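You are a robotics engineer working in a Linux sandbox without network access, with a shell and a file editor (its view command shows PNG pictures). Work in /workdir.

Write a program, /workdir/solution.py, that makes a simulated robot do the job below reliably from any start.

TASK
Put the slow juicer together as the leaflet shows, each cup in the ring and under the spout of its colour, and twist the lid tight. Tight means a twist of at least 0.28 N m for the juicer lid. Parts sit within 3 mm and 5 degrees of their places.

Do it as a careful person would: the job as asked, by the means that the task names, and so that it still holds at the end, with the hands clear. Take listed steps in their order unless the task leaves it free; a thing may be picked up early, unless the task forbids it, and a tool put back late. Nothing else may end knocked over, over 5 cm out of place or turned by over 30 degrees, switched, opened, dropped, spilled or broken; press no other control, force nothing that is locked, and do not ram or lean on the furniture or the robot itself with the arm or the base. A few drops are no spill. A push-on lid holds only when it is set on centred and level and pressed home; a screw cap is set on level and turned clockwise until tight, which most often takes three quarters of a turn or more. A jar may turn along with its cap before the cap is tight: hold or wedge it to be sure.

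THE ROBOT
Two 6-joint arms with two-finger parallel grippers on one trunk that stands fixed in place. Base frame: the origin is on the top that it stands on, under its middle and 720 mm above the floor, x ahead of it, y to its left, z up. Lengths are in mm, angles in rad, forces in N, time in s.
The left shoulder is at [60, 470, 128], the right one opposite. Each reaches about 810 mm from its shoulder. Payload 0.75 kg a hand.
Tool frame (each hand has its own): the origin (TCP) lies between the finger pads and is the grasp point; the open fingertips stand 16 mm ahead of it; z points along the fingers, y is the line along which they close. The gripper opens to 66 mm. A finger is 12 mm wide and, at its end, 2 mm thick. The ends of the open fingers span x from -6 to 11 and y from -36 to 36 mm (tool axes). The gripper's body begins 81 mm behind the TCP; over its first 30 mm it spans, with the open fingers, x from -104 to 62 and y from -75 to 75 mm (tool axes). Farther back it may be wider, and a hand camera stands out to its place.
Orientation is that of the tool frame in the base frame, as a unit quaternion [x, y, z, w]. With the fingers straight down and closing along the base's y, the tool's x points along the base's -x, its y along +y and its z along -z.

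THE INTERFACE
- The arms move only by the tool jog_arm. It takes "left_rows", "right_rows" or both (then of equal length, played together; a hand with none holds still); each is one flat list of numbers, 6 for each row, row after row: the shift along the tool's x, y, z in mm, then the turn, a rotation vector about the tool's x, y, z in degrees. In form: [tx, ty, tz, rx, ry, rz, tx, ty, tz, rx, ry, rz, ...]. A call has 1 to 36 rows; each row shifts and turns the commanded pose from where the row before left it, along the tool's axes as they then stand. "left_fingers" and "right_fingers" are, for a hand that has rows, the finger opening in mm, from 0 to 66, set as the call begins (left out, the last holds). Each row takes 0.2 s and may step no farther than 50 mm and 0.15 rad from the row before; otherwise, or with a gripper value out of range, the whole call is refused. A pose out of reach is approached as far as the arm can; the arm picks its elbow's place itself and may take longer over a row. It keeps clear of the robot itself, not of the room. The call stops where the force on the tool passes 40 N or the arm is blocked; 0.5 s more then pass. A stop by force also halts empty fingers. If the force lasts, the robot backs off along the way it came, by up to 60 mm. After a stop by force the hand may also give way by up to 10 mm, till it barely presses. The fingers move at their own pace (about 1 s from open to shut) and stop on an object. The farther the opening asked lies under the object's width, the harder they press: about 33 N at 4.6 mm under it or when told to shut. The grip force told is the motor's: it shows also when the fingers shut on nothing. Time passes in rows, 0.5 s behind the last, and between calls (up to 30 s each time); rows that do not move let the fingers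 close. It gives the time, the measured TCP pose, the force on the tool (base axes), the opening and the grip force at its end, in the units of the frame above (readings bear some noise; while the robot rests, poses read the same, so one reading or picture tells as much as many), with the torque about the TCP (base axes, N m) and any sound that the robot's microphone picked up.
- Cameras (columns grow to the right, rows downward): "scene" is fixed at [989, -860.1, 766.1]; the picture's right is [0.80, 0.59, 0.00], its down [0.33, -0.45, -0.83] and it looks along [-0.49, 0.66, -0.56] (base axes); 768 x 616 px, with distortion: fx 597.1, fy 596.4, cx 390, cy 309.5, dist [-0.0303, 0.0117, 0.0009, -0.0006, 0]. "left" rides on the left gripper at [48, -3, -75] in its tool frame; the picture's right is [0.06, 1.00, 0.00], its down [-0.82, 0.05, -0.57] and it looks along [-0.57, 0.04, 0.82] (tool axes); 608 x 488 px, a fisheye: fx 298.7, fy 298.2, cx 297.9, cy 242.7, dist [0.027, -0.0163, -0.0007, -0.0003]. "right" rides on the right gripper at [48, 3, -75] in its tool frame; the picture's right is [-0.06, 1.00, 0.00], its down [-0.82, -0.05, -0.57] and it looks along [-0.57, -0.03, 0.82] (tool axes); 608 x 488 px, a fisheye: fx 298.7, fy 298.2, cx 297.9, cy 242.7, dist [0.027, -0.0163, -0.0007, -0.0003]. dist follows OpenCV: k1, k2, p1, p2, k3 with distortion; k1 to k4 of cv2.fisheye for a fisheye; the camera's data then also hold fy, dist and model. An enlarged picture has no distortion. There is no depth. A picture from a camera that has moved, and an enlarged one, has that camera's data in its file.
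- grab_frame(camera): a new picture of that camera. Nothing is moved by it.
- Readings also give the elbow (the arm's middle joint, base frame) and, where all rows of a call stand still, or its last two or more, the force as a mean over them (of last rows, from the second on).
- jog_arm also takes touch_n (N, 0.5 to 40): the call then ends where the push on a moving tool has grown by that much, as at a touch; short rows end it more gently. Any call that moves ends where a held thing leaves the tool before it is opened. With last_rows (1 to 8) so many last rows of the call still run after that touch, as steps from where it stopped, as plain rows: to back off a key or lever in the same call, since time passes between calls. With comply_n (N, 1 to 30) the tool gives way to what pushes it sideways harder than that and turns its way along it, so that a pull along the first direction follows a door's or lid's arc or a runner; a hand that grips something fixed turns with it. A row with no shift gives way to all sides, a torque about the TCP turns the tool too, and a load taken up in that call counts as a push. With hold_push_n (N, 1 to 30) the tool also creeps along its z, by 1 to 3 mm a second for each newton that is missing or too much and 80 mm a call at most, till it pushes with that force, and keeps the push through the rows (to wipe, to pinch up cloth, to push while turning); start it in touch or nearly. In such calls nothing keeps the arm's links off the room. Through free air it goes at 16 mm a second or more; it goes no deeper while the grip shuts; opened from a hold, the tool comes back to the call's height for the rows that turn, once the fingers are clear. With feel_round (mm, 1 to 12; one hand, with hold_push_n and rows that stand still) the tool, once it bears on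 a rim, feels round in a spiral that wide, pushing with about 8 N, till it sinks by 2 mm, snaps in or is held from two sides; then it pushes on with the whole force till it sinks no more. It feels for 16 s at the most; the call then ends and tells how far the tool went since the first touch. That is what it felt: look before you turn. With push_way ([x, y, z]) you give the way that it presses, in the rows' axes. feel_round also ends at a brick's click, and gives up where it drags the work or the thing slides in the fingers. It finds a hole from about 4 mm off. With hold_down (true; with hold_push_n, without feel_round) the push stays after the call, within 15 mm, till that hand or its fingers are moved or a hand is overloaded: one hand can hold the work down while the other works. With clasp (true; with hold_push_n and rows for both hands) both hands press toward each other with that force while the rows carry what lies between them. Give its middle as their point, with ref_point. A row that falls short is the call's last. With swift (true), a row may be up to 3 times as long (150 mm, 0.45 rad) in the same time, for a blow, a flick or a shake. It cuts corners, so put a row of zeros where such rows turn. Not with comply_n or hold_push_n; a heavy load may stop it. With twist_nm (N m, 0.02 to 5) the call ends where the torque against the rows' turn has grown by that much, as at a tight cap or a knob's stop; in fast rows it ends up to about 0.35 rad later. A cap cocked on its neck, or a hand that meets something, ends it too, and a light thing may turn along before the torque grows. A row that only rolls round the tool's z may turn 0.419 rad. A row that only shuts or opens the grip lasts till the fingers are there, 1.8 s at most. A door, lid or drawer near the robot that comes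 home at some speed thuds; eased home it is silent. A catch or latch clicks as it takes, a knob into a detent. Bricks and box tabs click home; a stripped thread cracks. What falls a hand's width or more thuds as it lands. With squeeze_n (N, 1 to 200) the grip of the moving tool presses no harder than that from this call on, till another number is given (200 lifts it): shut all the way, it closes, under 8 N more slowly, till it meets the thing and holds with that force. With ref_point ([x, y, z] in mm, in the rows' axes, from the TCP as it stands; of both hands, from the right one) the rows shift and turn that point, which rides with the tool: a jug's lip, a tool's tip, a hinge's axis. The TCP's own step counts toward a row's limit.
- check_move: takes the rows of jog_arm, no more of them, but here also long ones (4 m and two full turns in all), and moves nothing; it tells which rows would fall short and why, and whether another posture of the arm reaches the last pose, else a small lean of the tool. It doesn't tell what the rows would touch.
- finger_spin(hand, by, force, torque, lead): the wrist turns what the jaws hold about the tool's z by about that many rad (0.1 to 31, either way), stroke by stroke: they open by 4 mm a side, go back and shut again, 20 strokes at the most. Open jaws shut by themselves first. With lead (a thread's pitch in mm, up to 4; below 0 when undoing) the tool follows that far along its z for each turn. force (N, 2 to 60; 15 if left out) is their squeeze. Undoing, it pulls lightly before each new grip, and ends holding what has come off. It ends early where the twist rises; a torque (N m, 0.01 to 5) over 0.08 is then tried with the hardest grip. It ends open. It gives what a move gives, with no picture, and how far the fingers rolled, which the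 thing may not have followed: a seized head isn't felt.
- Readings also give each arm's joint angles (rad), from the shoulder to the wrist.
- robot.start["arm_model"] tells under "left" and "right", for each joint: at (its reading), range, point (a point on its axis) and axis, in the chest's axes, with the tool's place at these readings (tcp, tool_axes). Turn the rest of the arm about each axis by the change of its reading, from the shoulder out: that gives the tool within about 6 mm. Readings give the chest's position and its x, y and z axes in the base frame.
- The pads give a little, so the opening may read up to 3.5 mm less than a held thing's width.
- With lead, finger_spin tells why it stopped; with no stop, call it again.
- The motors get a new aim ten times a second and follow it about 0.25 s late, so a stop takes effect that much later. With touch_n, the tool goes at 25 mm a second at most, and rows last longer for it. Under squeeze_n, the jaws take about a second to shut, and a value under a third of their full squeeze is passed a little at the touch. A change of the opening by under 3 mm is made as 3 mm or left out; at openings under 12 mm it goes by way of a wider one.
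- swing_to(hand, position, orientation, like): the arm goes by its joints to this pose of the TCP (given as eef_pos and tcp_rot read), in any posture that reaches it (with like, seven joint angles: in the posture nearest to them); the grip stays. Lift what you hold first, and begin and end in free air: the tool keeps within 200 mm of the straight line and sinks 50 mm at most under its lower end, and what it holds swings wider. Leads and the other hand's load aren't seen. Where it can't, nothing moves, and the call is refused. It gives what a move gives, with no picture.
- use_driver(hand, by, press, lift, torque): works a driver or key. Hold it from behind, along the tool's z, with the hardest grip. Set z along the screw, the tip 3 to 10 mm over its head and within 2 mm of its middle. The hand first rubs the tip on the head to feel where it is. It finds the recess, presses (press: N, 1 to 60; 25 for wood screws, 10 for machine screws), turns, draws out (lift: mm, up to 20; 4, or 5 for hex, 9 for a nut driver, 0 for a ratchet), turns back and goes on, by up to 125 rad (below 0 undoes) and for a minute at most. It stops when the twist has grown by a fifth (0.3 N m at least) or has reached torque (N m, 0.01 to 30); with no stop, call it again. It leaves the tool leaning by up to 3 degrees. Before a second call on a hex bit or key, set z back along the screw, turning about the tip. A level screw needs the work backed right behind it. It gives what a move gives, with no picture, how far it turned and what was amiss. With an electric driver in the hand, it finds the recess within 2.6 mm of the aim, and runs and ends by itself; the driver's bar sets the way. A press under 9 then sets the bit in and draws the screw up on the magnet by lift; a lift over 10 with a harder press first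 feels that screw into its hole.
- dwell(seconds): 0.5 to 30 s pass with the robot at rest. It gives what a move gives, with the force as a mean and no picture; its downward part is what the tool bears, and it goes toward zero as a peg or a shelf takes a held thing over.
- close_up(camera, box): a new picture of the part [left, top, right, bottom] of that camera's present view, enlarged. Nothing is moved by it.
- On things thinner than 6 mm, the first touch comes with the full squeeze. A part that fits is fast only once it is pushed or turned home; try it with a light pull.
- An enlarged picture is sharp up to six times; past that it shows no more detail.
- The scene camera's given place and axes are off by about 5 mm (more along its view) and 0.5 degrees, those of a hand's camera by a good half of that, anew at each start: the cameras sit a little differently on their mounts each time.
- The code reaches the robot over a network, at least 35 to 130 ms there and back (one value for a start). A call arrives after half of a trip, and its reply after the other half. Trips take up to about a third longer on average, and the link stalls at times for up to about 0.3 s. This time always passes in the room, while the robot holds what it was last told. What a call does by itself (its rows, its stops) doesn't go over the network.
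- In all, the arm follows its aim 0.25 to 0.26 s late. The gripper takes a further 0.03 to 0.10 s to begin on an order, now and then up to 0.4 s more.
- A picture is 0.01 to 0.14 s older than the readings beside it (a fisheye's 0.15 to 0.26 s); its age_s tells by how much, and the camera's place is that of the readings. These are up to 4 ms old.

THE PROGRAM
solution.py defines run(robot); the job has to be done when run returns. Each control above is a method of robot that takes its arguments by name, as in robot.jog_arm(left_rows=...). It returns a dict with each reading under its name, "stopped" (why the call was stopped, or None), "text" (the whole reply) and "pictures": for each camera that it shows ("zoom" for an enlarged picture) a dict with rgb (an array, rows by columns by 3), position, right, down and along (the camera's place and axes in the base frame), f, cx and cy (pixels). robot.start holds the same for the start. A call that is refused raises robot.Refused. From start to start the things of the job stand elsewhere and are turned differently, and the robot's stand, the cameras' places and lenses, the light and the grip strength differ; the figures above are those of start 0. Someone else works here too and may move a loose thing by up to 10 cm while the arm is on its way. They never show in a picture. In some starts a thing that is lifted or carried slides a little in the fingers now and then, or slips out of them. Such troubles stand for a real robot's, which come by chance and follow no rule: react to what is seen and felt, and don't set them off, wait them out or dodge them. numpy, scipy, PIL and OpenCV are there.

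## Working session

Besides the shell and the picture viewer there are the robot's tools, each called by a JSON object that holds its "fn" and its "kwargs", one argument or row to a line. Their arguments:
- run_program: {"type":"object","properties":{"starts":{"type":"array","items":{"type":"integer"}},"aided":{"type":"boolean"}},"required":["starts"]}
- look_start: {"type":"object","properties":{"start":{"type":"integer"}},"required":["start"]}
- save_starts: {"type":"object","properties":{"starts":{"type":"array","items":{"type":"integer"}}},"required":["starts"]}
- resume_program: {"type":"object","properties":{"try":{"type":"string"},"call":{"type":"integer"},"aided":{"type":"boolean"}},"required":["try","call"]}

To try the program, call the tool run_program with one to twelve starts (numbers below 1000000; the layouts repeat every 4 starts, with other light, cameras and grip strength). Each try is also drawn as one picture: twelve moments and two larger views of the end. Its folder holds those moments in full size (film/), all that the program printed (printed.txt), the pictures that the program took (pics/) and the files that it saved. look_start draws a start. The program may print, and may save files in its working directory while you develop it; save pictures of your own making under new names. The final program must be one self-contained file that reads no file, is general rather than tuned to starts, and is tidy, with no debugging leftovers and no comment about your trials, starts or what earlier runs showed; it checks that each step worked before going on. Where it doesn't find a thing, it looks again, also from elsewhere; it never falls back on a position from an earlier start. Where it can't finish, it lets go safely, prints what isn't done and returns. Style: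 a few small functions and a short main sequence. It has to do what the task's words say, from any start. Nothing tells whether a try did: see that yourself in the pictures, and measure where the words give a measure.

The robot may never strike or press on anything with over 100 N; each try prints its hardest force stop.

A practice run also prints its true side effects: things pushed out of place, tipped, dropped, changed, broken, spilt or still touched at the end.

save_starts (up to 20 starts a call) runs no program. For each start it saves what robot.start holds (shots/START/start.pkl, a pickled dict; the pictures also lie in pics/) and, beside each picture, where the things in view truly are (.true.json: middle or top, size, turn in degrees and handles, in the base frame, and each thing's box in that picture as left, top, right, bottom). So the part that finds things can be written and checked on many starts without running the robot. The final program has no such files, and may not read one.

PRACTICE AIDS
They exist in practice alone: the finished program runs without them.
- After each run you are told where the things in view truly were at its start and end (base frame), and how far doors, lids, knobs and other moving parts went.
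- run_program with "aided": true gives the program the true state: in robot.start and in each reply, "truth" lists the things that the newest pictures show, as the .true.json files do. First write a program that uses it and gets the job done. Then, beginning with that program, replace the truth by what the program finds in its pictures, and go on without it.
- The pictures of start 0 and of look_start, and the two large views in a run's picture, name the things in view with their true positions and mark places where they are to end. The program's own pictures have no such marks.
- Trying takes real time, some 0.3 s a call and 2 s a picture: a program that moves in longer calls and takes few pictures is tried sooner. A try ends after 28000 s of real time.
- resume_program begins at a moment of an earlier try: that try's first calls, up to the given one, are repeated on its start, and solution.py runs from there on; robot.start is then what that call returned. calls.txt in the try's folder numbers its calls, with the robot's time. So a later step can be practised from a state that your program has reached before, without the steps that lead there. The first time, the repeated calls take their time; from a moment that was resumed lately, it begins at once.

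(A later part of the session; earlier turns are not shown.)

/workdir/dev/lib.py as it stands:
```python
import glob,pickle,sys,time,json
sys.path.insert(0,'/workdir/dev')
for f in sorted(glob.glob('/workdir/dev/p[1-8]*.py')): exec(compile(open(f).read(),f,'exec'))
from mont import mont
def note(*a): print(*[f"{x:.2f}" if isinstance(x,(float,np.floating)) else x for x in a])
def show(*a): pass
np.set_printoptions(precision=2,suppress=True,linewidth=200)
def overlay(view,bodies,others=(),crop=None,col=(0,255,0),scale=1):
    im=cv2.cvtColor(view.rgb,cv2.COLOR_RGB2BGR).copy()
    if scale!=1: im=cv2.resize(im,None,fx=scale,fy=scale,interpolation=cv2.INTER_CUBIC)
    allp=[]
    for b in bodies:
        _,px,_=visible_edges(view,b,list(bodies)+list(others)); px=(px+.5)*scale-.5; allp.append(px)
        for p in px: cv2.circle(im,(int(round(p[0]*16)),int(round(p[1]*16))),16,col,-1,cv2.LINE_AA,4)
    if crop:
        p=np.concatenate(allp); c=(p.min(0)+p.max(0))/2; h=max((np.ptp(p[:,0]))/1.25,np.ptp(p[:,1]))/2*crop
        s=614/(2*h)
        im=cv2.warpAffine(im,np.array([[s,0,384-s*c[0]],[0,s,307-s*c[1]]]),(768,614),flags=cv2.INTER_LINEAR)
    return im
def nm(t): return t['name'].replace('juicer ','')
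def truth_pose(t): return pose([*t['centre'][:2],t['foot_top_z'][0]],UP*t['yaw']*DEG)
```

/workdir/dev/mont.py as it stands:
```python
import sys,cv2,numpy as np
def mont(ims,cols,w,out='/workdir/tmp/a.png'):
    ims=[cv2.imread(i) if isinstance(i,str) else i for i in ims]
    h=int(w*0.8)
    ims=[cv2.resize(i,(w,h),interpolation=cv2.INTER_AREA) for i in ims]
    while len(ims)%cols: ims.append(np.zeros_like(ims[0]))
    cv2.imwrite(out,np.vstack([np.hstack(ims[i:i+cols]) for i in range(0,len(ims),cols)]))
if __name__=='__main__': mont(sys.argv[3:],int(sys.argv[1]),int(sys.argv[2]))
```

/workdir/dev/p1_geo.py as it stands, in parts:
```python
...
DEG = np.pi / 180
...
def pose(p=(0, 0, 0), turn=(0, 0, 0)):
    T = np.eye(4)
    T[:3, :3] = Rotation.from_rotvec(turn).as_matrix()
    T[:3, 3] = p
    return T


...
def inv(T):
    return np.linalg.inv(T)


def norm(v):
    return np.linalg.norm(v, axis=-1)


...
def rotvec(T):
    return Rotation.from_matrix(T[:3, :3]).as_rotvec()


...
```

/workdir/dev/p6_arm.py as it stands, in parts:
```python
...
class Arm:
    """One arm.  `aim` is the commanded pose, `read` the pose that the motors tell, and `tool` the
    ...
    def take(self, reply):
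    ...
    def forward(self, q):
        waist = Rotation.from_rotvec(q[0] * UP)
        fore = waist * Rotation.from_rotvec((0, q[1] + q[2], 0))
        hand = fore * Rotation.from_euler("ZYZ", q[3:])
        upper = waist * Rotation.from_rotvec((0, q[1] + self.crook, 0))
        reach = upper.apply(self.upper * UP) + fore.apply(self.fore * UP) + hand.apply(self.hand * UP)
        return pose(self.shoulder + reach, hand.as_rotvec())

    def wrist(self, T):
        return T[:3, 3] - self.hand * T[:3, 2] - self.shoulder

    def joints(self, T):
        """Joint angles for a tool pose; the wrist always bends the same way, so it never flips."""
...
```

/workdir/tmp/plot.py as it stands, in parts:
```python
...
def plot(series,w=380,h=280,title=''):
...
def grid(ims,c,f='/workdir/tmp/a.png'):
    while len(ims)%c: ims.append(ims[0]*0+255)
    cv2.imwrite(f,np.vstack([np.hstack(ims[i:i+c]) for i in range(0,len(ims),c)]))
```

```bash
cd /workdir; grep -E "mount" runs/011_start*/log.txt; head -30 runs/011_start5/log.txt | cut -c1-230; ls runs/011_start5 | head -20
```

```text
runs/011_start2/log.txt:[2|2] mount left 1.00 [-1.1 -0.2  4.5  0.  -0.  -0. ]
runs/011_start2/log.txt:[4|4] mount right 0.98 [ 6.3 -1.  -4.  -0.  -0.   0. ]
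runs/011_start4/log.txt:[2|3] mount left 0.98 [-4.8 -0.5  3.6 -0.  -0.   0. ]
runs/011_start4/log.txt:[4|6] mount right 0.95 [ 0.2  3.5  6.1 -0.  -0.   0. ]
runs/011_start5/log.txt:[2|3] mount left 0.98 [-4.2 -0.7  6.3 -0.  -0.   0. ]
runs/011_start5/log.txt:[4|5] mount right 0.98 [ 5.3 -2.6 -1.8 -0.  -0.  -0. ]
[0|0] travel left gap 28 up 0.00 0.00 q [ 0.  -0.4  1.6  0.   1.7  0. ] 0.01
[2|3] mount left 0.98 [-4.2 -0.7  6.3 -0.  -0.   0. ]
[2|3] travel right gap 28 up 0.00 0.00 q [ 0.  -0.4  1.6  0.   1.7  0. ] 0.01
[4|5] mount right 0.98 [ 5.3 -2.6 -1.8 -0.  -0.  -0. ]
[14|5]  look motor l: first ['--'] [0. 0. 0. 0. 0. 0.] est [0. 0.] 0.00 0.00 TRUE [0. 0.] 0.00 0
[15|5]  look motor r:81,81,53,64 first ['81'] [ 9.1  4.2 -1.4 -0.1  1.5  1.6] est [0. 0.] 0.00 0.00 TRUE [0. 0.] 0.00 0
[15|5] CHECKPOINT juice cup 15
[15|5] PLAN juice cup 0.13 right 5.88 30.00 1 67.89
[15|5] travel right gap 28 up 0.00 0.00 q [ 0.1  0.1  1.7 -0.   0.7  0. ] 0
[19|24]  look juice cup r:79,85|s:88,90 first ['79', '88'] [ 1.8 -2.3 -3.4 -0.7  0.6 -0.4] [-0.  -0.  -0.1  0.   0.   0. ] est [ 100.9 -374.5] 7.90 0.00 TRUE [ 103. -373.] 8.00 0
[20|28]   arrive right [-1.   4.8  0.3] [-0.3 -0.1  0.7]
[21|30]   arrive right [ 1.6 -0.1  1.3] [ 0.3 -0.5  0.1]
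[22|30]  look juice cup r:87,63 first ['87'] [-0.4 -1.5 -0.9  0.4 -0.5  0.2] [-0.2 -0.4 -0.2  0.   0.   0. ] est [ 100.6 -374.9] 7.70 0.00 TRUE [ 103. -373.] 8.00 0
[23|34]   arrive right [ 0.9  0.5 -0.3] [-0.2  0.3  0.1]
[24|37]   arrive right [-0.8 -1.3  1.3] [-0.1 -0.1 -0.2]
[25|40]   arrive right [ 0.8  1.7 -1.3] [ 0.2 -0.1 -0. ]
[26|43]   arrive right [-0.8 -1.8 -1.2] [-0.3  0.1  0.1]
[27|45]   lower 15 14.40 [  0.4   0.  -14.4] [1.5 1.1 2.3] [-0.1  0.1  0. ]
[28|47]   lower 15 15.40 [  0.3  -0.2 -29.8] [ 0.4 -0.1  2. ] [-0.  0.  0.]
[29|48]   lower 14.81 13.20 [  0.4   0.8 -43. ] [0.6 1.2 3.3] [-0.   0.1 -0. ]
[30|49]   lower 5.57 5.90 [  0.2   0.9 -48.9] [1.6 1.4 2.6] [ 0.   0.1 -0.1]
[31|50]   lower 1.44 2.20 [  0.8   0.7 -51.1] [0.  1.1 1.9] [ 0.   0.1 -0. ]
[32|50]  look juice cup r:85,62 first ['85'] [-0.2 -0.1  0.3  0.2 -0.1 -0.1] [0.3 0.5 0.  0.  0.  0. ] est [ 100.9 -374.4] 7.80 0.00 TRUE [ 103. -373.] 8.00 0
[32|50] grasp miss [ 0.9 -1.5  0.6] [-0.2  0.4  0.1]
[33|52] width 54.80
[36|54]  look juice cup r:86,65|s:95,73 first ['86', '95'] [-0.   0.2 -0.5 -0.1 -0.3  0.2] [ 0.  -1.6  0.1  0.1 -1.2  0. ] est [  95.4 -376.7] 23.60 0.90 TRUE [  97. -376.] 24.00 1
[36|54] travel right gap 28 up 100.00 67.26 q [ 0.5  0.3  1.6  0.4  0.9 -0.9] 0
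[39|60]  look juice cup r:89,77|s:98,84 first ['89', '98'] [ 6.1 -5.8 -2.2  1.1  0.6  0.1] [-0.1 -0.1 -0.  -0.2  0.1 -0.2] [-0.1  0.1 -0.2  0.   0.   0. ] est [  -1.8 -138.9] 70.50 1.80 TRUE [   0. -140.] 72.00 2
[40|64]   arrive right [-2.1  5.6 -1.7] [-0.  -0.   0.6]
[41|67]   arrive right [ 0.1 -1.9  0.7] [ 0.1 -0.1  0. ]
calls.txt
film
film.png
log.txt
look0014.jpg
look0015.jpg
look0019.jpg
look0022.jpg
look0032.jpg
look0036.jpg
look0039.jpg
look0046.jpg
look0052.jpg
look0060.jpg
look0064.jpg
look0068.jpg
look0070.jpg
look0074.jpg
look0078.jpg
look0081.jpg
```

```bash
cd /workdir; grep -n -E "look|PLAN|grasp" runs/011_start5/log.txt | sed -n 14,24p | cut -c1-230; python3 - <<'E'
import pickle,numpy as np
np.set_printoptions(precision=2,suppress=True,linewidth=200)
s=pickle.load(open('runs/011_start5/state0015.pkl','rb'))
for a in s['arms']: print(a['side'],a['camera'],a['error'],a['read'],sep='\n')
E
python3 dev/mont.py 3 1500 runs/011_start5/look0014.jpg runs/011_start5/look0015.jpg runs/011_start5/look0074.jpg
```

```text
53:[64|95] PLAN pulp cup 0.13 left -20.30 30.00 1 -73.45
55:[68|100]  look pulp cup l:|s:95,89,82 first ['--', '95'] [0. 0. 0. 0. 0. 0.] [0. 0. 0. 0. 0. 0.] est [ 71.2 422.8] 8.00 0.00 TRUE [ 68. 423.] 8.00 0
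57:[70|104]  look pulp cup l: first ['--'] [0. 0. 0. 0. 0. 0.] [0. 0. 0. 0. 0. 0.] est [ 71.2 422.8] 8.00 0.00 TRUE [ 68. 423.] 8.00 0
61:[74|110]  look pulp cup l: first ['--'] [0. 0. 0. 0. 0. 0.] [0. 0. 0. 0. 0. 0.] est [ 71.2 422.8] 8.00 0.00 TRUE [ 71. 419.] 7.00 5
62:[74|110] grasp miss [-26.5  -6.1 -28.8] [ 0.2 -2.6 -0.3]
64:[78|114]  look pulp cup l:|s:86,92,79 first ['--', '86'] [ 0.1  0.4  0.5  0.  -0.1  0. ] [ 0.2  1.   1.2  0.1 -0.8 -0.2] est [ 64.5 427.5] 26.30 1.40 TRUE [ 61. 429.] 24.00 1
66:[81|121]  look pulp cup l:|s:90,79 first ['--', '90'] [ 3.   8.7  2.7  0.1 -0.1  0.5] [ 0.3  1.   0.3 -1.1  0.4  0.2] [-0.  -0.1 -0.   0.   0.   0. ] est [ 17.7 144. ] 78.50 2.20 TRUE [ 15. 147.] 74.00 2
71:[87|128]  look pulp cup l:|s:94,74,83 first ['--', '94'] [-0.4  0.9  0.2  0.1  0.1  0. ] [-0.1  0.2  0.  -0.1  0.   0.1] [-0.1 -0.1  0.   0.   0.   0. ] est [  7.2 120.3] 24.60 0.20 TRUE [  5. 123.] 22.00 0
74:[90|131]  look pulp cup l:|s:92,78,86 first ['--', '92'] [-0.2  0.  -0.   0.   0.  -0. ] [-0.2  0.  -0.   0.2  0.   0.1] [-0.  -0.1  0.2  0.   0.   0. ] est [  6.5 108.5] 24.00 0.20 TRUE [  4. 111.] 21.00 0
77:[93|135]  look pulp cup l:|s:88,78,86 first ['--', '88'] [ 0.  0. -0.  0. -0.  0.] [ 0.   0.1 -0.1 -0.1 -0.2  0. ] [-0.1 -0.   0.1  0.   0.   0. ] est [  6.9 108.4] 25.20 0.20 TRUE [  5. 111.] 23.00 0
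84:[100|140]  look pulp cup l:|s:89,79,88 first ['--', '89'] [-0.  -0.1 -0.   0.1  0.  -0. ] [-0.1 -0.1 -0.1  1.   0.4  0. ] [ 0.  -0.1  0.2  0.   0.   0. ] est [  8.3 105.1] 14.10 0.10 TRUE [  6. 107.] 12.00 0
left
[[  0.06  -0.82  -0.57  50.17]
 [  1.     0.05   0.04  -3.72]
 [ -0.    -0.58   0.82 -81.64]
 [  0.     0.     0.     1.  ]]
[[ 1.  0. -0.  0.]
 [ 0.  1.  0. -0.]
 [ 0.  0.  1.  0.]
 [ 0.  0.  0.  1.]]
[[ -0.99  -0.     0.17 313.7 ]
 [ -0.01   1.    -0.02 471.4 ]
 [ -0.17  -0.02  -0.99 331.3 ]
 [  0.     0.     0.     1.  ]]
right
[[ -0.06  -0.81  -0.58  44.63]
 [  1.    -0.05  -0.04  -0.43]
 [ -0.    -0.58   0.82 -72.22]
 [  0.     0.     0.     1.  ]]
[[ 1.    0.03  0.03 -7.65]
 [-0.03  1.    0.    4.33]
 [-0.03 -0.    1.    2.9 ]
 [ 0.    0.    0.    1.  ]]
[[  -0.99    0.      0.17  313.4 ]
 [   0.      1.      0.   -468.8 ]
 [  -0.17    0.     -0.99  332.6 ]
 [   0.      0.      0.      1.  ]]
```

View /workdir/tmp/a.png

```text
read_image /workdir/tmp/a.png failed: ret.returncode=1, ret.stderr=b'convert: the picture is 4500x1200 pixels; each side may be at most 4096\n'
```

```bash
cd /workdir; cat dev/mont.py; ls runs/011_start4/*.pkl; grep -n -E "PLAN|grasp miss|width|MISS|SEAT|DONE|STOP|TEXT|EXC" runs/011_start4/log.txt | cut -c1-150
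```

```text
import sys,cv2,numpy as np
def mont(ims,cols,w,out='/workdir/tmp/a.png'):
    ims=[cv2.imread(i) if isinstance(i,str) else i for i in ims]
    h=int(w*0.8)
    ims=[cv2.resize(i,(w,h),interpolation=cv2.INTER_AREA) for i in ims]
    while len(ims)%cols: ims.append(np.zeros_like(ims[0]))
    cv2.imwrite(out,np.vstack([np.hstack(ims[i:i+cols]) for i in range(0,len(ims),cols)]))
if __name__=='__main__': mont(sys.argv[3:],int(sys.argv[1]),int(sys.argv[2]))
runs/011_start4/rec.pkl
runs/011_start4/state0015.pkl
runs/011_start4/state0060.pkl
runs/011_start4/state0106.pkl
runs/011_start4/state0169.pkl
runs/011_start4/state0239.pkl
runs/011_start4/state0305.pkl
runs/011_start4/state0356.pkl
runs/011_start4/state0415.pkl
8:[15|6] PLAN juice cup 0.18 right 6.99 30.00 1 67.45
21:[29|42] grasp miss [ 0.3 -4.4  1.7] [-0.2 -0.5 -0.2]
22:[30|44] width 54.00
31:[42|60] MISS juice cup 14 [-10.1   1.   -0.9] [ 0.5 -0.2 -0. ] 0.56
34:[45|63] MISS juice cup 14 [-1.2 -0.1 -1. ] [-0.5  0.5 -0. ] 0.75
37:[48|67] MISS juice cup 14 [-0.5 -0.5  0.1] [-0.1 -0.4 -0. ] 0.37
45:[56|72] SEAT juice cup [-1.3 -1.  -0.5] [ 0.2  0.4 -0. ] 0.44
47:[60|77] DONE juice cup [-0.8 -1.2 -0.4] [ 0.1  0.1 -0. ] 0.16
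49:[60|77] PLAN pulp cup 0.10 left -23.63 30.00 1 -75.50
60:[72|95] grasp miss [-0.6 -2.2  0.3] [ 0.4  0.2 -0.1]
61:[73|97] width 54.50
70:[85|113] MISS pulp cup 14 [12.5 -0.2 -0.8] [-0.6 -0.2  0. ] 0.65
76:[91|125] MISS pulp cup 14 [-1.2  0.4 -0.6] [0. 0. 0.] 0.03
79:[94|129] MISS pulp cup 14 [ 0.1  0.1 -0.8] [ 0.  -0.1  0. ] 0.11
87:[102|135] SEAT pulp cup [-1.3 -0.4  0.2] [-0.2 -0.9  0. ] 0.93
89:[106|140] DONE pulp cup [-0.6 -0.1 -0.4] [0.1 0.  0. ] 0.12
91:[106|140] PLAN drum 0.24 right 51.02 45.00 -1 49.67
102:[118|159] grasp miss [ 0.2 -2.6 -0.2] [0.3 0.1 0.5]
103:[119|160] width 3.00
114:[136|183] MISS drum 58 [-2.8 -1.4  1. ] [-0.   0.2 -0.4] 0.19
118:[141|189] MISS drum 58 [-0.4 -0.7  0.2] [-0.1  0.1 -0. ] 0.16
125:[149|196] MISS drum 17 [-2.7 -1.2 -0.7] [-0.5 -0.3 -0.6] 0.59
129:[154|203] MISS drum 17 [ 0.1 -0.7  0.8] [-0.3 -0.  -0.1] 0.34
138:[164|211] SEAT drum [ 0.8 -1.3  4.2] [ 2.9 -2.9 -1.1] 4.08
140:[169|215] DONE drum [ 0.8 -1.6  3.4] [-0.5 -3.1 -1. ] 3.17
142:[169|215] PLAN strainer 1.31 left -57.35 62.00 1 -62.05
153:[181|235] grasp miss [-0.1 -0.9  1.1] [-0.2 -0.6 -0. ]
154:[182|236] width 7.40
164:[198|257] MISS strainer 95 [-0.2  0.5  0.1] [ 0.5 -0.3 -0. ] 0.48
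175:[210|270] MISS strainer 23 [-0.8  4.4 -0.9] [-0.6 -0.2 -0. ] 0.59
179:[215|277] MISS strainer 23 [-0.7  0.1  0.9] [-0.2  0.3 -0. ] 0.27
182:[219|280] MISS strainer 23 [ 0.1 -0.8 -0.1] [-0.2 -0.2 -0. ] 0.23
188:[226|293] MISS strainer 23 [ 1.5 -0.5 -1.2] [ 0.5 -0.4 -0. ] 0.55
195:[234|305] SEAT strainer [-2.2 -1.3 18.8] [-0.6  0.7 -0. ] 0.83
197:[239|309] DONE strainer [-4.6 -3.8  3.3] [-2.5  0.2 -0. ] 2.24
199:[239|309] PLAN auger 0.29 right 51.52 50.00 1 65.79
210:[251|327] grasp miss [-2.8 -4.4 -2.2] [-1.1 -2.1  0.9]
211:[252|329] width 16.90
221:[268|349] MISS auger 85 [-1.4  1.3  1.6] [ 0.9  0.2 -0. ] 0.88
227:[275|356] MISS auger 43 [-3.   0.4  0.7] [ 1.  -0.2 -0. ] 1.00
230:[279|360] MISS auger 43 [ 0.8  0.6 -1.2] [ 0.1 -0.1 -0. ] 0.14
236:[286|370] MISS auger 43 [0.4 0.7 0.6] [-0.1  0.3 -0. ] 0.28
240:[291|376] MISS auger 43 [0.7 0.1 0.3] [ 0.5 -0.1 -0. ] 0.51
248:[300|384] SEAT auger [-0.1 -0.3 30.5] [ 0.3 -1.8 -0. ] 1.72
250:[305|388] DONE auger [-1.1  3.5  0.4] [ 0.9  1.6 -0. ] 1.71
252:[305|388] PLAN lid 0.60 left -65.28 70.00 1 -72.31
264:[318|410] grasp miss [-1.3 -1.8  0.4] [ 0.4  0.1 -0.2]
265:[319|412] width 47.10
277:[338|438] MISS lid 18 [ 1.2  1.  -0.6] [ 0.  -0.4 -0. ] 0.35
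281:[343|445] MISS lid 18 [-0.2 -0.   0.4] [-0.1  0.  -0. ] 0.05
288:[351|450] SEAT lid [0.2 1.3 5. ] [ 0.1  0.  -0. ] 0.10
290:[356|455] DONE lid [ 2.4  1.8 -2.5] [ 0.  0. -0.] 0.05
292:[356|455] PLAN pusher 0.88 left -80.51 80.00 1 -72.30
304:[369|477] grasp miss [-0.1 -1.5  0.3] [ 0.5 -0.2  0.2]
305:[370|478] width 30.20
316:[387|499] MISS pusher 62 [-1.8  0.4 -0.7] [-0. -0.  0.] 0.06
322:[394|510] MISS pusher 62 [ 0.2  0.2 -0.5] [-0.1  0.   0. ] 0.12
337:[410|524] SEAT pusher [-0.8 -1.6 21.9] [-3.8 -0.3  0. ] 3.78
339:[415|529] DONE pusher [ 0.8 -0.4  0.7] [-0.1 -0.1  0. ] 0.16
```

View /workdir/runs/011_start4/film.png

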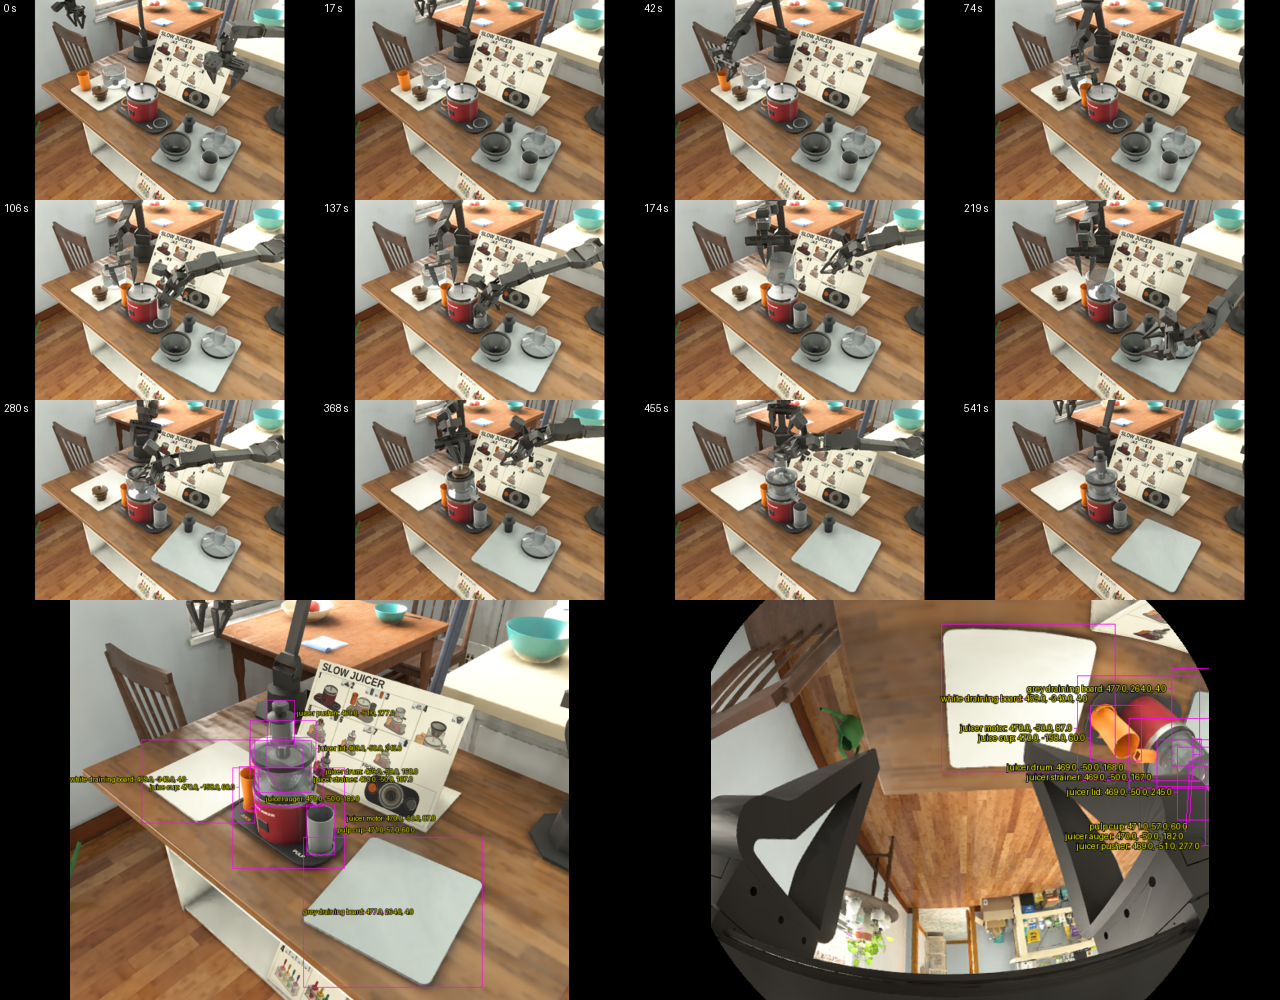

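```bash
cd /workdir; cat dev/plot.py; cat > dev/a_joint.py <<'E'
exec(open('/workdir/dev/lib.py').read())
from plot import *
class R: pass
def load(run):
    rec=pickle.load(open(f'/workdir/runs/{run}/rec.pkl','rb'))
    st=rec[0][2]
    for p in st['pictures'].values(): p['rgb']=np.zeros((4,4,3),np.uint8)
    r=R(); r.start=st
    arms={s:Arm(r,s) for s in('left','right')}
    out={s:[] for s in arms}
    for n,(k,a,o) in enumerate(rec):
        if k!='jog_arm': continue
        for s,arm in arms.items():
            if s+'_rows' in a:
                rows=np.reshape(a[s+'_rows'],(-1,6)); aims=[arm.joints(arm.aim)]; q0=arm.joints(arm.read); j0=getattr(arm,'j',None)
                for row in rows: arm.aim=arm.aim@pose(row[:3],row[3:]*DEG); aims.append(arm.joints(arm.aim))
                arm.take(o); arm.j=np.delete(o[s+'_joint angles'],2)
                out[s].append(dict(n=n,t=o['time_s'],aims=np.array(aims),q0=q0,q=arm.joints(arm.read),j=arm.j,j0=j0,read=arm.read,aim=arm.aim,f=arm.force,tq=arm.torque))
    return arms,out
if __name__=='__main__':
    np.set_printoptions(precision=1,suppress=True,linewidth=200)
    arms,out=load('011_start4')
    for d in out['left']:
        if 186<d['n']<236: print(d['n'],len(d['aims'])-1,'da',(d['aims'][-1]-d['aims'][0])*1e3,'dq',(d['q']-d['q0'])*1e3,'lag',(d['aims'][-1]-d['q'])*1e3,'j-q',(d['j']-d['q'])*1e3)
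E
python3 dev/a_joint.py
```

```text
import numpy as np,cv2
def plot(series,w=380,h=280,title=''):
    im=np.full((h,w,3),255,np.uint8); X=np.concatenate([s[0] for s in series]);Y=np.concatenate([s[1] for s in series])
    x0,x1,y0,y1=X.min(),X.max()+1e-9,Y.min(),Y.max()+1e-9
    cols=[(200,0,0),(0,0,220),(0,150,0),(0,150,200),(150,0,150),(0,0,0)]
    for (x,y,*m),c in zip(series,cols*5):
        p=np.c_[(np.array(x)-x0)/(x1-x0)*(w-20)+10,h-10-(np.array(y)-y0)/(y1-y0)*(h-40)].astype(np.int32)
        if not m: cv2.polylines(im,[p],False,c,1,cv2.LINE_AA)
        for q in p: cv2.circle(im,tuple(int(v) for v in q),2,c,-1)
    cv2.putText(im,f'{title} x[{x0:.1f},{x1:.1f}] y[{y0:.1f},{y1:.1f}]',(3,14),0,0.42,(0,0,0),1,cv2.LINE_AA); cv2.rectangle(im,(0,0),(w-1,h-1),(150,150,150))
    return im
def grid(ims,c,f='/workdir/tmp/a.png'):
    while len(ims)%c: ims.append(ims[0]*0+255)
    cv2.imwrite(f,np.vstack([np.hstack(ims[i:i+c]) for i in range(0,len(ims),c)]))
189 28 da [ -562.5    44.4  -827.    962.1    76.7 -1330.4] dq [ -564.3    36.4  -856.7   978.5    99.6 -1340.3] lag [ -0.1 -11.   14.1 -15.6 -21.3   3.1] j-q [1447.9    1.8   -2.   848.6    0.9 -958.3]
193 11 da [  0.9   8.7  49.6 -18.8 -14.3  17.2] dq [  2.4  30.5  49.1 -18.9 -19.9   7. ] lag [ -1.7 -32.8  14.7 -15.5 -15.7  13.3] j-q [1442.5    0.2   -4.1  885.5    1.8 -976.3]
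194 9 da [ -1.7 -22.3   1.6   0.4   5.    9.8] dq [ -2.5 -22.1  -1.9   7.2  10.    4.5] lag [ -0.9 -33.   18.2 -22.3 -20.8  18.7] j-q [1448.     1.3   -2.2  872.3    1.8 -983.7]
195 2 da [  0.   -5.7  25.   -8.4 -17.3  12.1] dq [ -0.6  -1.4  18.8  -6.9 -15.2  11.3] lag [ -0.2 -37.3  24.4 -23.8 -22.9  19.5] j-q [ 1448.6     1.7    -5.    883.2     3.  -1002. ]
199 6 da [ -0.  -14.6  75.5 -29.6 -54.   40.9] dq [ -1.1 -20.2  87.8 -39.2 -65.5  48.8] lag [  0.9 -31.8  12.1 -14.2 -11.3  11.5] j-q [ 1451.8     0.9     0.2   965.4     2.5 -1104.8]
200 6 da [ -0.   -9.2  65.8 -32.3 -49.3  42.5] dq [  0.4  -8.5  65.8 -36.3 -47.9  46.6] lag [  0.5 -32.5  12.1 -10.1 -12.8   7.4] j-q [ 1451.3     0.3    -1.6  1035.7     1.4 -1197.4]
201 6 da [ -0.   -4.9  58.2 -35.5 -45.6  45.1] dq [ -1.   -9.4  62.1 -29.2 -48.7  39. ] lag [  1.5 -28.    8.2 -16.4  -9.6  13.5] j-q [ 1452.3     0.7    -3.7  1098.      4.1 -1278.4]
202 6 da [ -0.   -1.3  52.1 -39.4 -42.4  48.3] dq [  1.   -1.1  52.9 -44.8 -42.2  54.7] lag [  0.4 -28.2   7.4 -11.   -9.8   7.1] j-q [ 1451.3     1.8    -2.6  1180.7     1.3 -1381.1]
203 4 da [ -0.    1.   32.7 -29.6 -27.5  35.4] dq [  0.1  -0.4  27.2 -28.5 -22.8  34.3] lag [  0.3 -26.8  12.8 -12.1 -14.5   8.3] j-q [ 1451.2    -0.8    -0.8  1239.2    -1.9 -1450.4]
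204 2 da [  0.    1.   15.2 -15.3 -13.   18.1] dq [ -0.2  -0.2  14.  -12.1 -11.3  14.4] lag [  0.6 -25.6  14.1 -15.3 -16.2  12. ] j-q [ 1451.4    -0.6     1.2  1265.3    -1.6 -1480.8]
205 1 da [ 0.   0.5  6.4 -6.8 -5.5  8. ] dq [ -0.2  -1.1   7.8  -8.5 -10.1   9.6] lag [  0.8 -24.   12.7 -13.6 -11.6  10.3] j-q [ 1451.7     0.5    -2.6  1280.8     1.5 -1499.5]
206 1 da [-0.   0.4  4.3 -4.7 -3.7  5.5] dq [-0.1  0.3  0.1 -0.2 -0.4  0.3] lag [  1.  -23.9  16.9 -18.1 -14.9  15.5] j-q [ 1451.8     0.2    -1.7  1283.      1.  -1500.8]
207 1 da [ 0.   0.4  3.9 -4.3 -3.3  5. ] dq [-0.1 -1.4  5.5 -4.5 -5.   5.6] lag [  1.  -22.2  15.3 -17.8 -13.2  14.9] j-q [ 1451.9     1.5    -1.2  1292.6     2.  -1512.4]
211 13 da [  2.7  10.3 -24.   37.8  10.6 -48.5] dq [  6.5 -12.3 -13.2  31.9   5.  -36.8] lag [ -2.7   0.4   4.4 -11.9  -7.6   3.2] j-q [ 1438.4     1.8    -2.   1227.7     1.  -1436.6]
212 11 da [ -3.6  22.4 -10.5   4.2   6.  -10.2] dq [ -4.5  23.5 -14.7   9.4   8.1 -19.5] lag [ -1.8  -0.7   8.6 -17.1  -9.6  12.4] j-q [ 1447.9     0.3    -0.3  1209.3    -0.  -1398.2]
216 12 da [ 0.9  1.8 -2.8  1.8  5.   3.3] dq [ 0.8  0.3 -0.5  1.5  0.8  6.7] lag [ -1.7   0.8   6.2 -16.8  -5.4   9. ] j-q [ 1446.2     1.9    -2.9  1203.8     2.2 -1409.9]
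220 12 da [-0.6 -0.2 -0.7  2.8  3.  -5.8] dq [ 0.6  1.2 -1.2  1.3  3.7 -6. ] lag [ -2.8  -0.6   6.7 -15.4  -6.2   9.2] j-q [ 1445.6     0.8    -1.7  1202.5     2.4 -1400.9]
221 12 da [-1.1 -1.3  0.5  1.4 -0.7  0.2] dq [-2.3 -2.1  5.1  1.5 -1.7  1.2] lag [ -1.6   0.2   2.1 -15.5  -5.2   8.2] j-q [ 1448.9     0.9    -1.7  1201.      2.1 -1404.1]
222 13 da [ 1.1  0.8 -4.6 -0.1  1.  -1. ] dq [ 0.2 -0.3 -5.5 -1.  -3.9 -1.7] lag [ -0.7   1.3   3.1 -14.7  -0.3   8.9] j-q [ 1448.6     1.2    -3.2  1199.      1.  -1396.4]
223 12 da [0.9 1.  1.  0.9 4.8 0.6] dq [ 2.3  3.7 -2.2  9.   9.5 -2.8] lag [ -2.1  -1.5   6.2 -22.8  -5.   12.3] j-q [ 1445.4    -0.6    -1.1  1183.      1.5 -1392.6]
227 12 da [ -0.4  -2.5   6.2 -16.6  -8.1  11.4] dq [  2.   -2.2   1.1 -23.6  -2.2  15.1] lag [ -4.4  -1.8  11.3 -15.8 -10.9   8.5] j-q [ 1441.4    -0.4    -0.1  1230.5     0.7 -1422.8]
228 12 da [-2.3 -0.3  5.1  7.3 -6.1 -4.2] dq [-3.9 -2.5  9.6  1.4 -8.4 -0. ] lag [-2.9  0.4  6.8 -9.9 -8.6  4.4] j-q [ 1448.3     1.     -0.8  1231.1     0.1 -1426.8]
229 12 da [ 1.6  2.  -4.4  6.   2.2 -4.3] dq [ 1.4  1.6 -0.4  8.7 -0.4 -9.8] lag [ -2.7   0.8   2.8 -12.6  -6.    9.9] j-q [ 1445.8     0.4    -2.4  1210.4     2.5 -1402.9]
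230 2 da [ -0.    1.3  11.2 -11.7 -10.1  13.8] dq [-0.8  2.6  5.9 -9.8 -7.1  9.6] lag [ -1.9  -0.5   8.1 -14.6  -9.1  14.1] j-q [ 1446.7     1.8    -1.2  1230.2     0.6 -1424.5]
231 2 da [ -0.    1.5  10.9 -12.1  -9.9  14.1] dq [  0.7   1.2   3.3 -13.2 -12.2  12.9] lag [ -2.6  -0.2  15.7 -13.5  -6.8  15.3] j-q [ 1446.      0.7    -1.5  1256.4    -1.2 -1449.5]
235 2 da [0. 0. 0. 0. 0. 0.] dq [ 0.1  0.8 -1.7 -8.3  0.9  2.8] lag [-2.7 -0.9 17.5 -5.1 -7.7 12.5] j-q [ 1445.9    -0.1     0.2  1274.7    -2.1 -1456.3]
```

```bash
cd /workdir; cat > dev/a_j2.py <<'E'
exec(open('/workdir/dev/a_joint.py').read().split("if __name__")[0])
np.set_printoptions(precision=1,suppress=True,linewidth=200,formatter={'float':lambda x:f'{x:5.1f}'})
S=np.array([-1,1,1,-1,1,-1])
arms,out=load('011_start4')
arm=arms['left']
for d in out['left']:
    if 186<d['n']<236: 
        T=arm.forward(d['j']*S)
        print(d['n'],'da',(d['aims'][-1]-d['aims'][0])*1e3,'dq',(d['j']-d['j0'])*S*1e3,'lag',(d['aims'][-1]-d['j']*S)*1e3,'fk',(T-d['read'])[:3,3],rotvec(T@inv(d['read']))*1e3)
E
python3 dev/a_j2.py
```

```text
189 da [-562.5  44.4 -827.0 962.1  76.7 -1330.4] dq [-565.0  37.0 -856.0 976.0  98.0 -1341.0] lag [  0.0 -12.8  16.1 -16.2 -22.2   5.4] fk [  0.2  -0.2  -0.4] [ -0.0   1.8   0.8]
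193 da [  0.9   8.7  49.6 -18.8 -14.3  17.2] dq [  3.0  29.0  47.0 -18.0 -19.0  11.0] lag [ -2.1 -33.1  18.7 -17.0 -17.6  11.6] fk [  0.3   0.3   1.3] [  0.5  -4.1  -0.9]
194 da [ -1.7 -22.3   1.6   0.4   5.0   9.8] dq [ -3.0 -21.0   0.0   6.0  10.0   3.0] lag [ -0.8 -34.4  20.4 -22.6 -22.6  18.4] fk [  0.0  -0.1  -0.2] [  1.0   0.1  -0.8]
195 da [  0.0  -5.7  25.0  -8.4 -17.3  12.1] dq [ -0.0  -1.0  16.0  -4.0 -14.0   7.0] lag [ -0.8 -39.0  29.4 -27.0 -25.9  23.5] fk [  0.6   0.3   0.5] [  0.6   0.4   2.1]
199 da [ -0.0 -14.6  75.5 -29.6 -54.0  40.9] dq [ -2.0 -21.0  93.0 -43.0 -66.0  54.0] lag [  1.2 -32.7  11.9 -13.6 -13.9  10.3] fk [ -0.4  -0.2  -1.0] [  2.4   1.9  -2.0]
200 da [ -0.0  -9.2  65.8 -32.3 -49.3  42.5] dq [ -0.0  -9.0  64.0 -34.0 -49.0  46.0] lag [  1.2 -32.9  13.6 -11.9 -14.2   6.9] fk [ -0.2  -0.2   0.2] [  1.5  -1.6  -1.5]
201 da [ -0.0  -4.9  58.2 -35.5 -45.6  45.1] dq [ -0.0  -9.0  60.0 -33.0 -46.0  42.0] lag [  1.2 -28.7  11.9 -14.4 -13.8   9.9] fk [ -0.2  -0.2   0.8] [  0.3  -1.1  -3.6]
202 da [ -0.0  -1.3  52.1 -39.4 -42.4  48.3] dq [ -0.0   0.0  54.0 -38.0 -45.0  48.0] lag [  1.2 -30.0  10.0 -15.7 -11.2  10.2] fk [  0.1  -0.3  -0.5] [  2.5  -0.5  -0.0]
203 da [ -0.0   1.0  32.7 -29.6 -27.5  35.4] dq [ -0.0  -3.0  29.0 -30.0 -26.0  35.0] lag [  1.2 -26.0  13.7 -15.3 -12.6  10.7] fk [  0.1  -0.2   1.0] [ -0.6  -2.7   1.3]
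204 da [  0.0   1.0  15.2 -15.3 -13.0  18.1] dq [ -0.0   0.0  16.0 -14.0 -11.0  16.0] lag [  1.2 -25.0  12.9 -16.6 -14.6  12.8] fk [ -0.1  -0.0  -0.0] [  0.2  -0.8   0.7]
205 da [  0.0   0.5   6.4  -6.8  -5.5   8.0] dq [ -0.0   0.0   4.0  -7.0  -7.0   9.0] lag [  1.2 -24.5  15.3 -16.4 -13.1  11.8] fk [  0.0  -0.2   0.5] [  0.9  -1.3  -0.7]
206 da [ -0.0   0.4   4.3  -4.7  -3.7   5.5] dq [ -0.0   0.0   1.0  -2.0  -1.0   1.0] lag [  1.2 -24.1  18.6 -19.1 -15.9  16.3] fk [ -0.0  -0.2   0.5] [ -0.0  -0.6  -0.5]
207 da [  0.0   0.4   3.9  -4.3  -3.3   5.0] dq [ -0.0   0.0   6.0  -5.0  -4.0   6.0] lag [  1.2 -23.7  16.5 -18.4 -15.2  15.3] fk [ -0.1  -0.2  -0.8] [  1.5   1.5  -1.2]
211 da [  2.7  10.3 -24.0  37.8  10.6 -48.5] dq [  7.0 -12.0 -14.0  33.0   4.0 -39.0] lag [ -3.1  -1.4   6.4 -13.6  -8.6   5.8] fk [  0.5   0.0  -0.5] [  0.6   1.4   1.0]
212 da [ -3.6  22.4 -10.5   4.2   6.0 -10.2] dq [ -5.0  22.0 -13.0   9.0   7.0 -19.0] lag [ -1.7  -1.0   8.9 -18.4  -9.6  14.6] fk [  0.1   0.0  -0.1] [  0.0   0.8   1.0]
216 da [  0.9   1.8  -2.8   1.8   5.0   3.3] dq [  1.0   2.0  -3.0   4.0   3.0   5.0] lag [ -1.8  -1.2   9.1 -20.6  -7.6  12.9] fk [  0.4  -0.0  -0.5] [  1.8   1.1   0.6]
220 da [ -0.6  -0.2  -0.7   2.8   3.0  -5.8] dq [ -0.0   0.0   0.0  -0.0   4.0  -3.0] lag [ -2.4  -1.3   8.4 -17.9  -8.6  10.1] fk [ -0.2  -0.2  -0.2] [  2.2  -0.1  -1.5]
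221 da [ -1.1  -1.3   0.5   1.4  -0.7   0.2] dq [ -1.0  -2.0   5.0  -0.0  -2.0   2.0] lag [ -2.5  -0.7   3.9 -16.5  -7.3   8.3] fk [  0.4   0.3  -0.1] [  1.2   0.1  -0.3]
222 da [  1.1   0.8  -4.6  -0.1   1.0  -1.0] dq [ -0.0   0.0  -7.0   3.0  -5.0  -6.0] lag [ -1.4   0.1   6.3 -19.7  -1.3  13.3] fk [  0.8   0.3   0.3] [  1.1  -0.8   2.0]
223 da [  0.9   1.0   1.0   0.9   4.8   0.6] dq [  1.0   2.0   0.0   7.0  10.0  -1.0] lag [ -1.4  -0.9   7.2 -25.7  -6.5  14.9] fk [ -0.3  -0.1   0.5] [  0.8  -0.2  -0.3]
227 da [ -0.4  -2.5   6.2 -16.6  -8.1  11.4] dq [  2.0  -2.0   2.0 -24.0  -3.0  15.0] lag [ -3.8  -1.4  11.4 -18.3 -11.6  11.3] fk [ -0.3  -0.1   0.1] [  0.8   0.5   0.2]
228 da [ -2.3  -0.3   5.1   7.3  -6.1  -4.2] dq [ -3.0  -1.0   9.0  -2.0  -9.0   4.0] lag [ -3.1  -0.7   7.5  -9.1  -8.7   3.1] fk [  0.2  -0.1  -0.3] [  0.1  -0.1  -0.3]
229 da [  1.6   2.0  -4.4   6.0   2.2  -4.3] dq [  1.0   1.0  -2.0  12.0   2.0 -14.0] lag [ -2.6   0.4   5.2 -15.0  -8.5  12.9] fk [ -0.1  -0.1   0.4] [  0.6   0.8  -0.3]
230 da [ -0.0   1.3  11.2 -11.7 -10.1  13.8] dq [ -0.0   4.0   7.0 -10.0  -9.0  12.0] lag [ -2.6  -2.3   9.4 -16.8  -9.6  14.7] fk [  0.6   0.2  -0.9] [  2.1  -0.2   0.5]
231 da [ -0.0   1.5  10.9 -12.1  -9.9  14.1] dq [ -0.0   0.0   3.0 -13.0 -14.0  12.0] lag [ -2.6  -0.8  17.2 -15.8  -5.6  16.8] fk [  0.5  -0.0   0.3] [ -0.0  -1.8   1.2]
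235 da [  0.0   0.0   0.0   0.0   0.0   0.0] dq [ -0.0   0.0   0.0 -10.0   0.0   4.0] lag [ -2.6  -0.8  17.2  -5.8  -5.6  12.8] fk [  0.3   0.0   0.2] [ -0.5  -1.5   1.2]
```

```bash
cd /workdir; cat > dev/a_j3.py <<'E'
exec(open('/workdir/dev/a_joint.py').read().split("if __name__")[0])
ims=[]
for run,side in [('011_start4','left'),('011_start4','right'),('011_start5','left'),('011_start2','right')]:
    arms,out=load(run); arm=arms[side]
    for i in range(6):
        ser=[[[],[],1],[[],[],1]]
        for d in out[side]:
            da=np.diff(d['aims'][:,i]); s=np.sign(da[-1]); run_=0
            for x in da[::-1]:
                if np.sign(x)!=s: break
                run_+=x
            mono=abs(run_-da.sum())<1e-9
            if not(abs(run_)>0.06 or (mono and s*(d['q'][i]-d['q0'][i])>0.004)): continue
            if abs(d['q'][4])<0.3: continue
            q=d['q']; w=arm.wrist(d['read'])
            x=[norm(w[:2]),norm(w[:2]),np.sin(q[1]+q[2])*300+norm(d['read'][:2,2])*100,np.sin(q[3])*np.sin(q[4])*100,np.cos(q[3])*100*norm(d['read'][:2,2]),q[5]*100][i]
            ser[int(s>0)][0].append(x); ser[int(s>0)][1].append(np.clip((d['aims'][-1][i]-q[i])*1e3,-45,45))
        ims.append(plot([(np.array(a),np.array(b),1) for a,b,_ in ser if len(a)],w=300,h=230,title=f'{side[0]}{i+1}'))
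grid(ims,6)
E
python3 dev/a_j3.py
```

```text
(no output)
```

View /workdir/tmp/a.png

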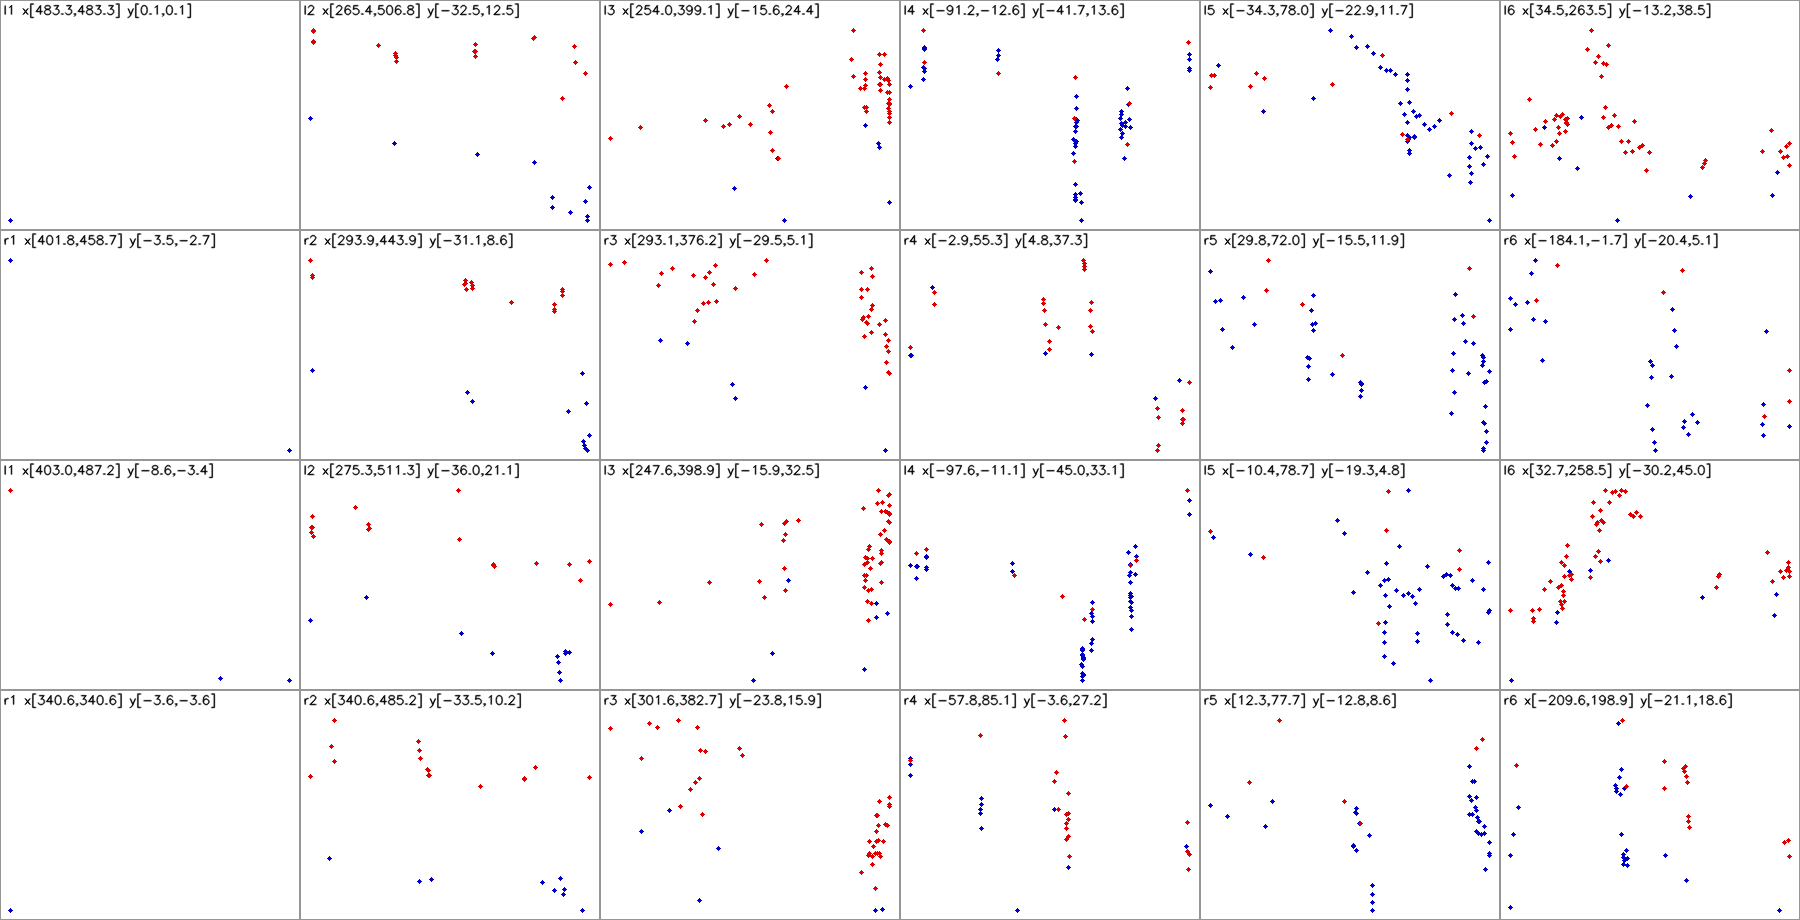

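```bash
cd /workdir
sed -n 199,212p runs/011_start4/log.txt | cut -c1-120; ls runs/011_start4/pics | head -5; ls runs/011_start4/pics | wc -l; grep -n "PLAN auger" -A12 runs/011_start[25]/log.txt | grep look | cut -c1-80; cat runs/011_start4/calls.txt | sed -n 238,256p | cut -c1-100
```

```text
[239|309] PLAN auger 0.29 right 51.52 50.00 1 65.79
[239|309] travel right gap 28 up 0.00 0.00 q [ 0.1  0.1  2.   1.1  0.7 -1.6] 0
[243|315]  look auger r:41,48,16,44|s:91,59,88 first ['41', '91'] [ 4.2  5.9 -7.7  2.4 -1.9 -0.1] [ 0. -0.  0.  0.  0.  
[244|319]   arrive right [-0.6  0.9  0.5] [ 0.1 -0.1 -0.1]
[245|319]  look auger r:43,46,55 first ['43'] [-1.8  0.8  1.4  0.4  0.5 -0.4] [-2.4  2.7  0.   0.   0.   0. ] est [  63.
[246|322]   arrive right [-0.   0.  -0.3] [-0.2  0.   0.3]
[247|324]   lower 15 15.50 [  0.2   0.  -15.5] [-1.   0.1  1.7] [0.  0.1 0.1]
[248|325]   lower 11.07 10.80 [  0.1  -0.6 -26.3] [0.1 0.8 1.6] [0.  0.1 0.1]
[249|326]   lower 3.51 2.90 [  1.   -0.7 -29.2] [0.1 0.7 3.4] [0. 0. 0.]
[250|327]   lower 1.48 1.70 [  0.5  -0.6 -30.9] [0.9 0.3 1.4] [0.  0.1 0.1]
[251|327]  look auger r:52,42,91 first ['52'] [ 1.5 -1.   3.3  2.4 -0.2  0.3] [-1.6  2.2  0.1  0.   0.   0. ] est [  61.
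[251|327] grasp miss [-2.8 -4.4 -2.2] [-1.1 -2.1  0.9]
[252|329] width 16.90
[255|331]  look auger r:56,52,50,60|s:91,78,91 first ['56', '91'] [ 0.3 -0.9 -0.1 -0.5 -0.3  0.6] [ 5.  -3.   0.7  1.2 -
000_left.json
000_left.png
000_right.json
000_right.png
000_scene.json
372
runs/011_start2/log.txt-195-[238|304]  look auger r:83|s:92,96,94 first ['83', '
runs/011_start2/log.txt-197-[240|307]  look auger r:74 first ['74'] [ 0.   0.1  
runs/011_start2/log.txt-203-[246|318]  look auger r:68 first ['68'] [ 0.   0.   
runs/011_start5/log.txt-198-[239|319]  look auger r:76,81,40,85|s:89 first ['76'
runs/011_start5/log.txt-201-[242|326]  look auger r:73,88,84 first ['73'] [ 0.1 
runs/011_start5/log.txt-206-[247|334]  look auger r:56,89,79 first ['56'] [ 0.3 
238 308.9 s close_up
239 309.0 s close_up
240 313.6 s jog_arm
241 314.8 s jog_arm
242 314.9 s grab_frame
243 315.0 s close_up
244 318.6 s jog_arm
245 318.7 s grab_frame
246 322.0 s jog_arm
247 323.8 s jog_arm
248 325.2 s jog_arm
249 326.2 s jog_arm
250 327.0 s jog_arm
251 327.1 s grab_frame
252 329.0 s jog_arm
253 330.8 s jog_arm
254 330.9 s grab_frame
255 330.9 s close_up
256 333.1 s jog_arm
```

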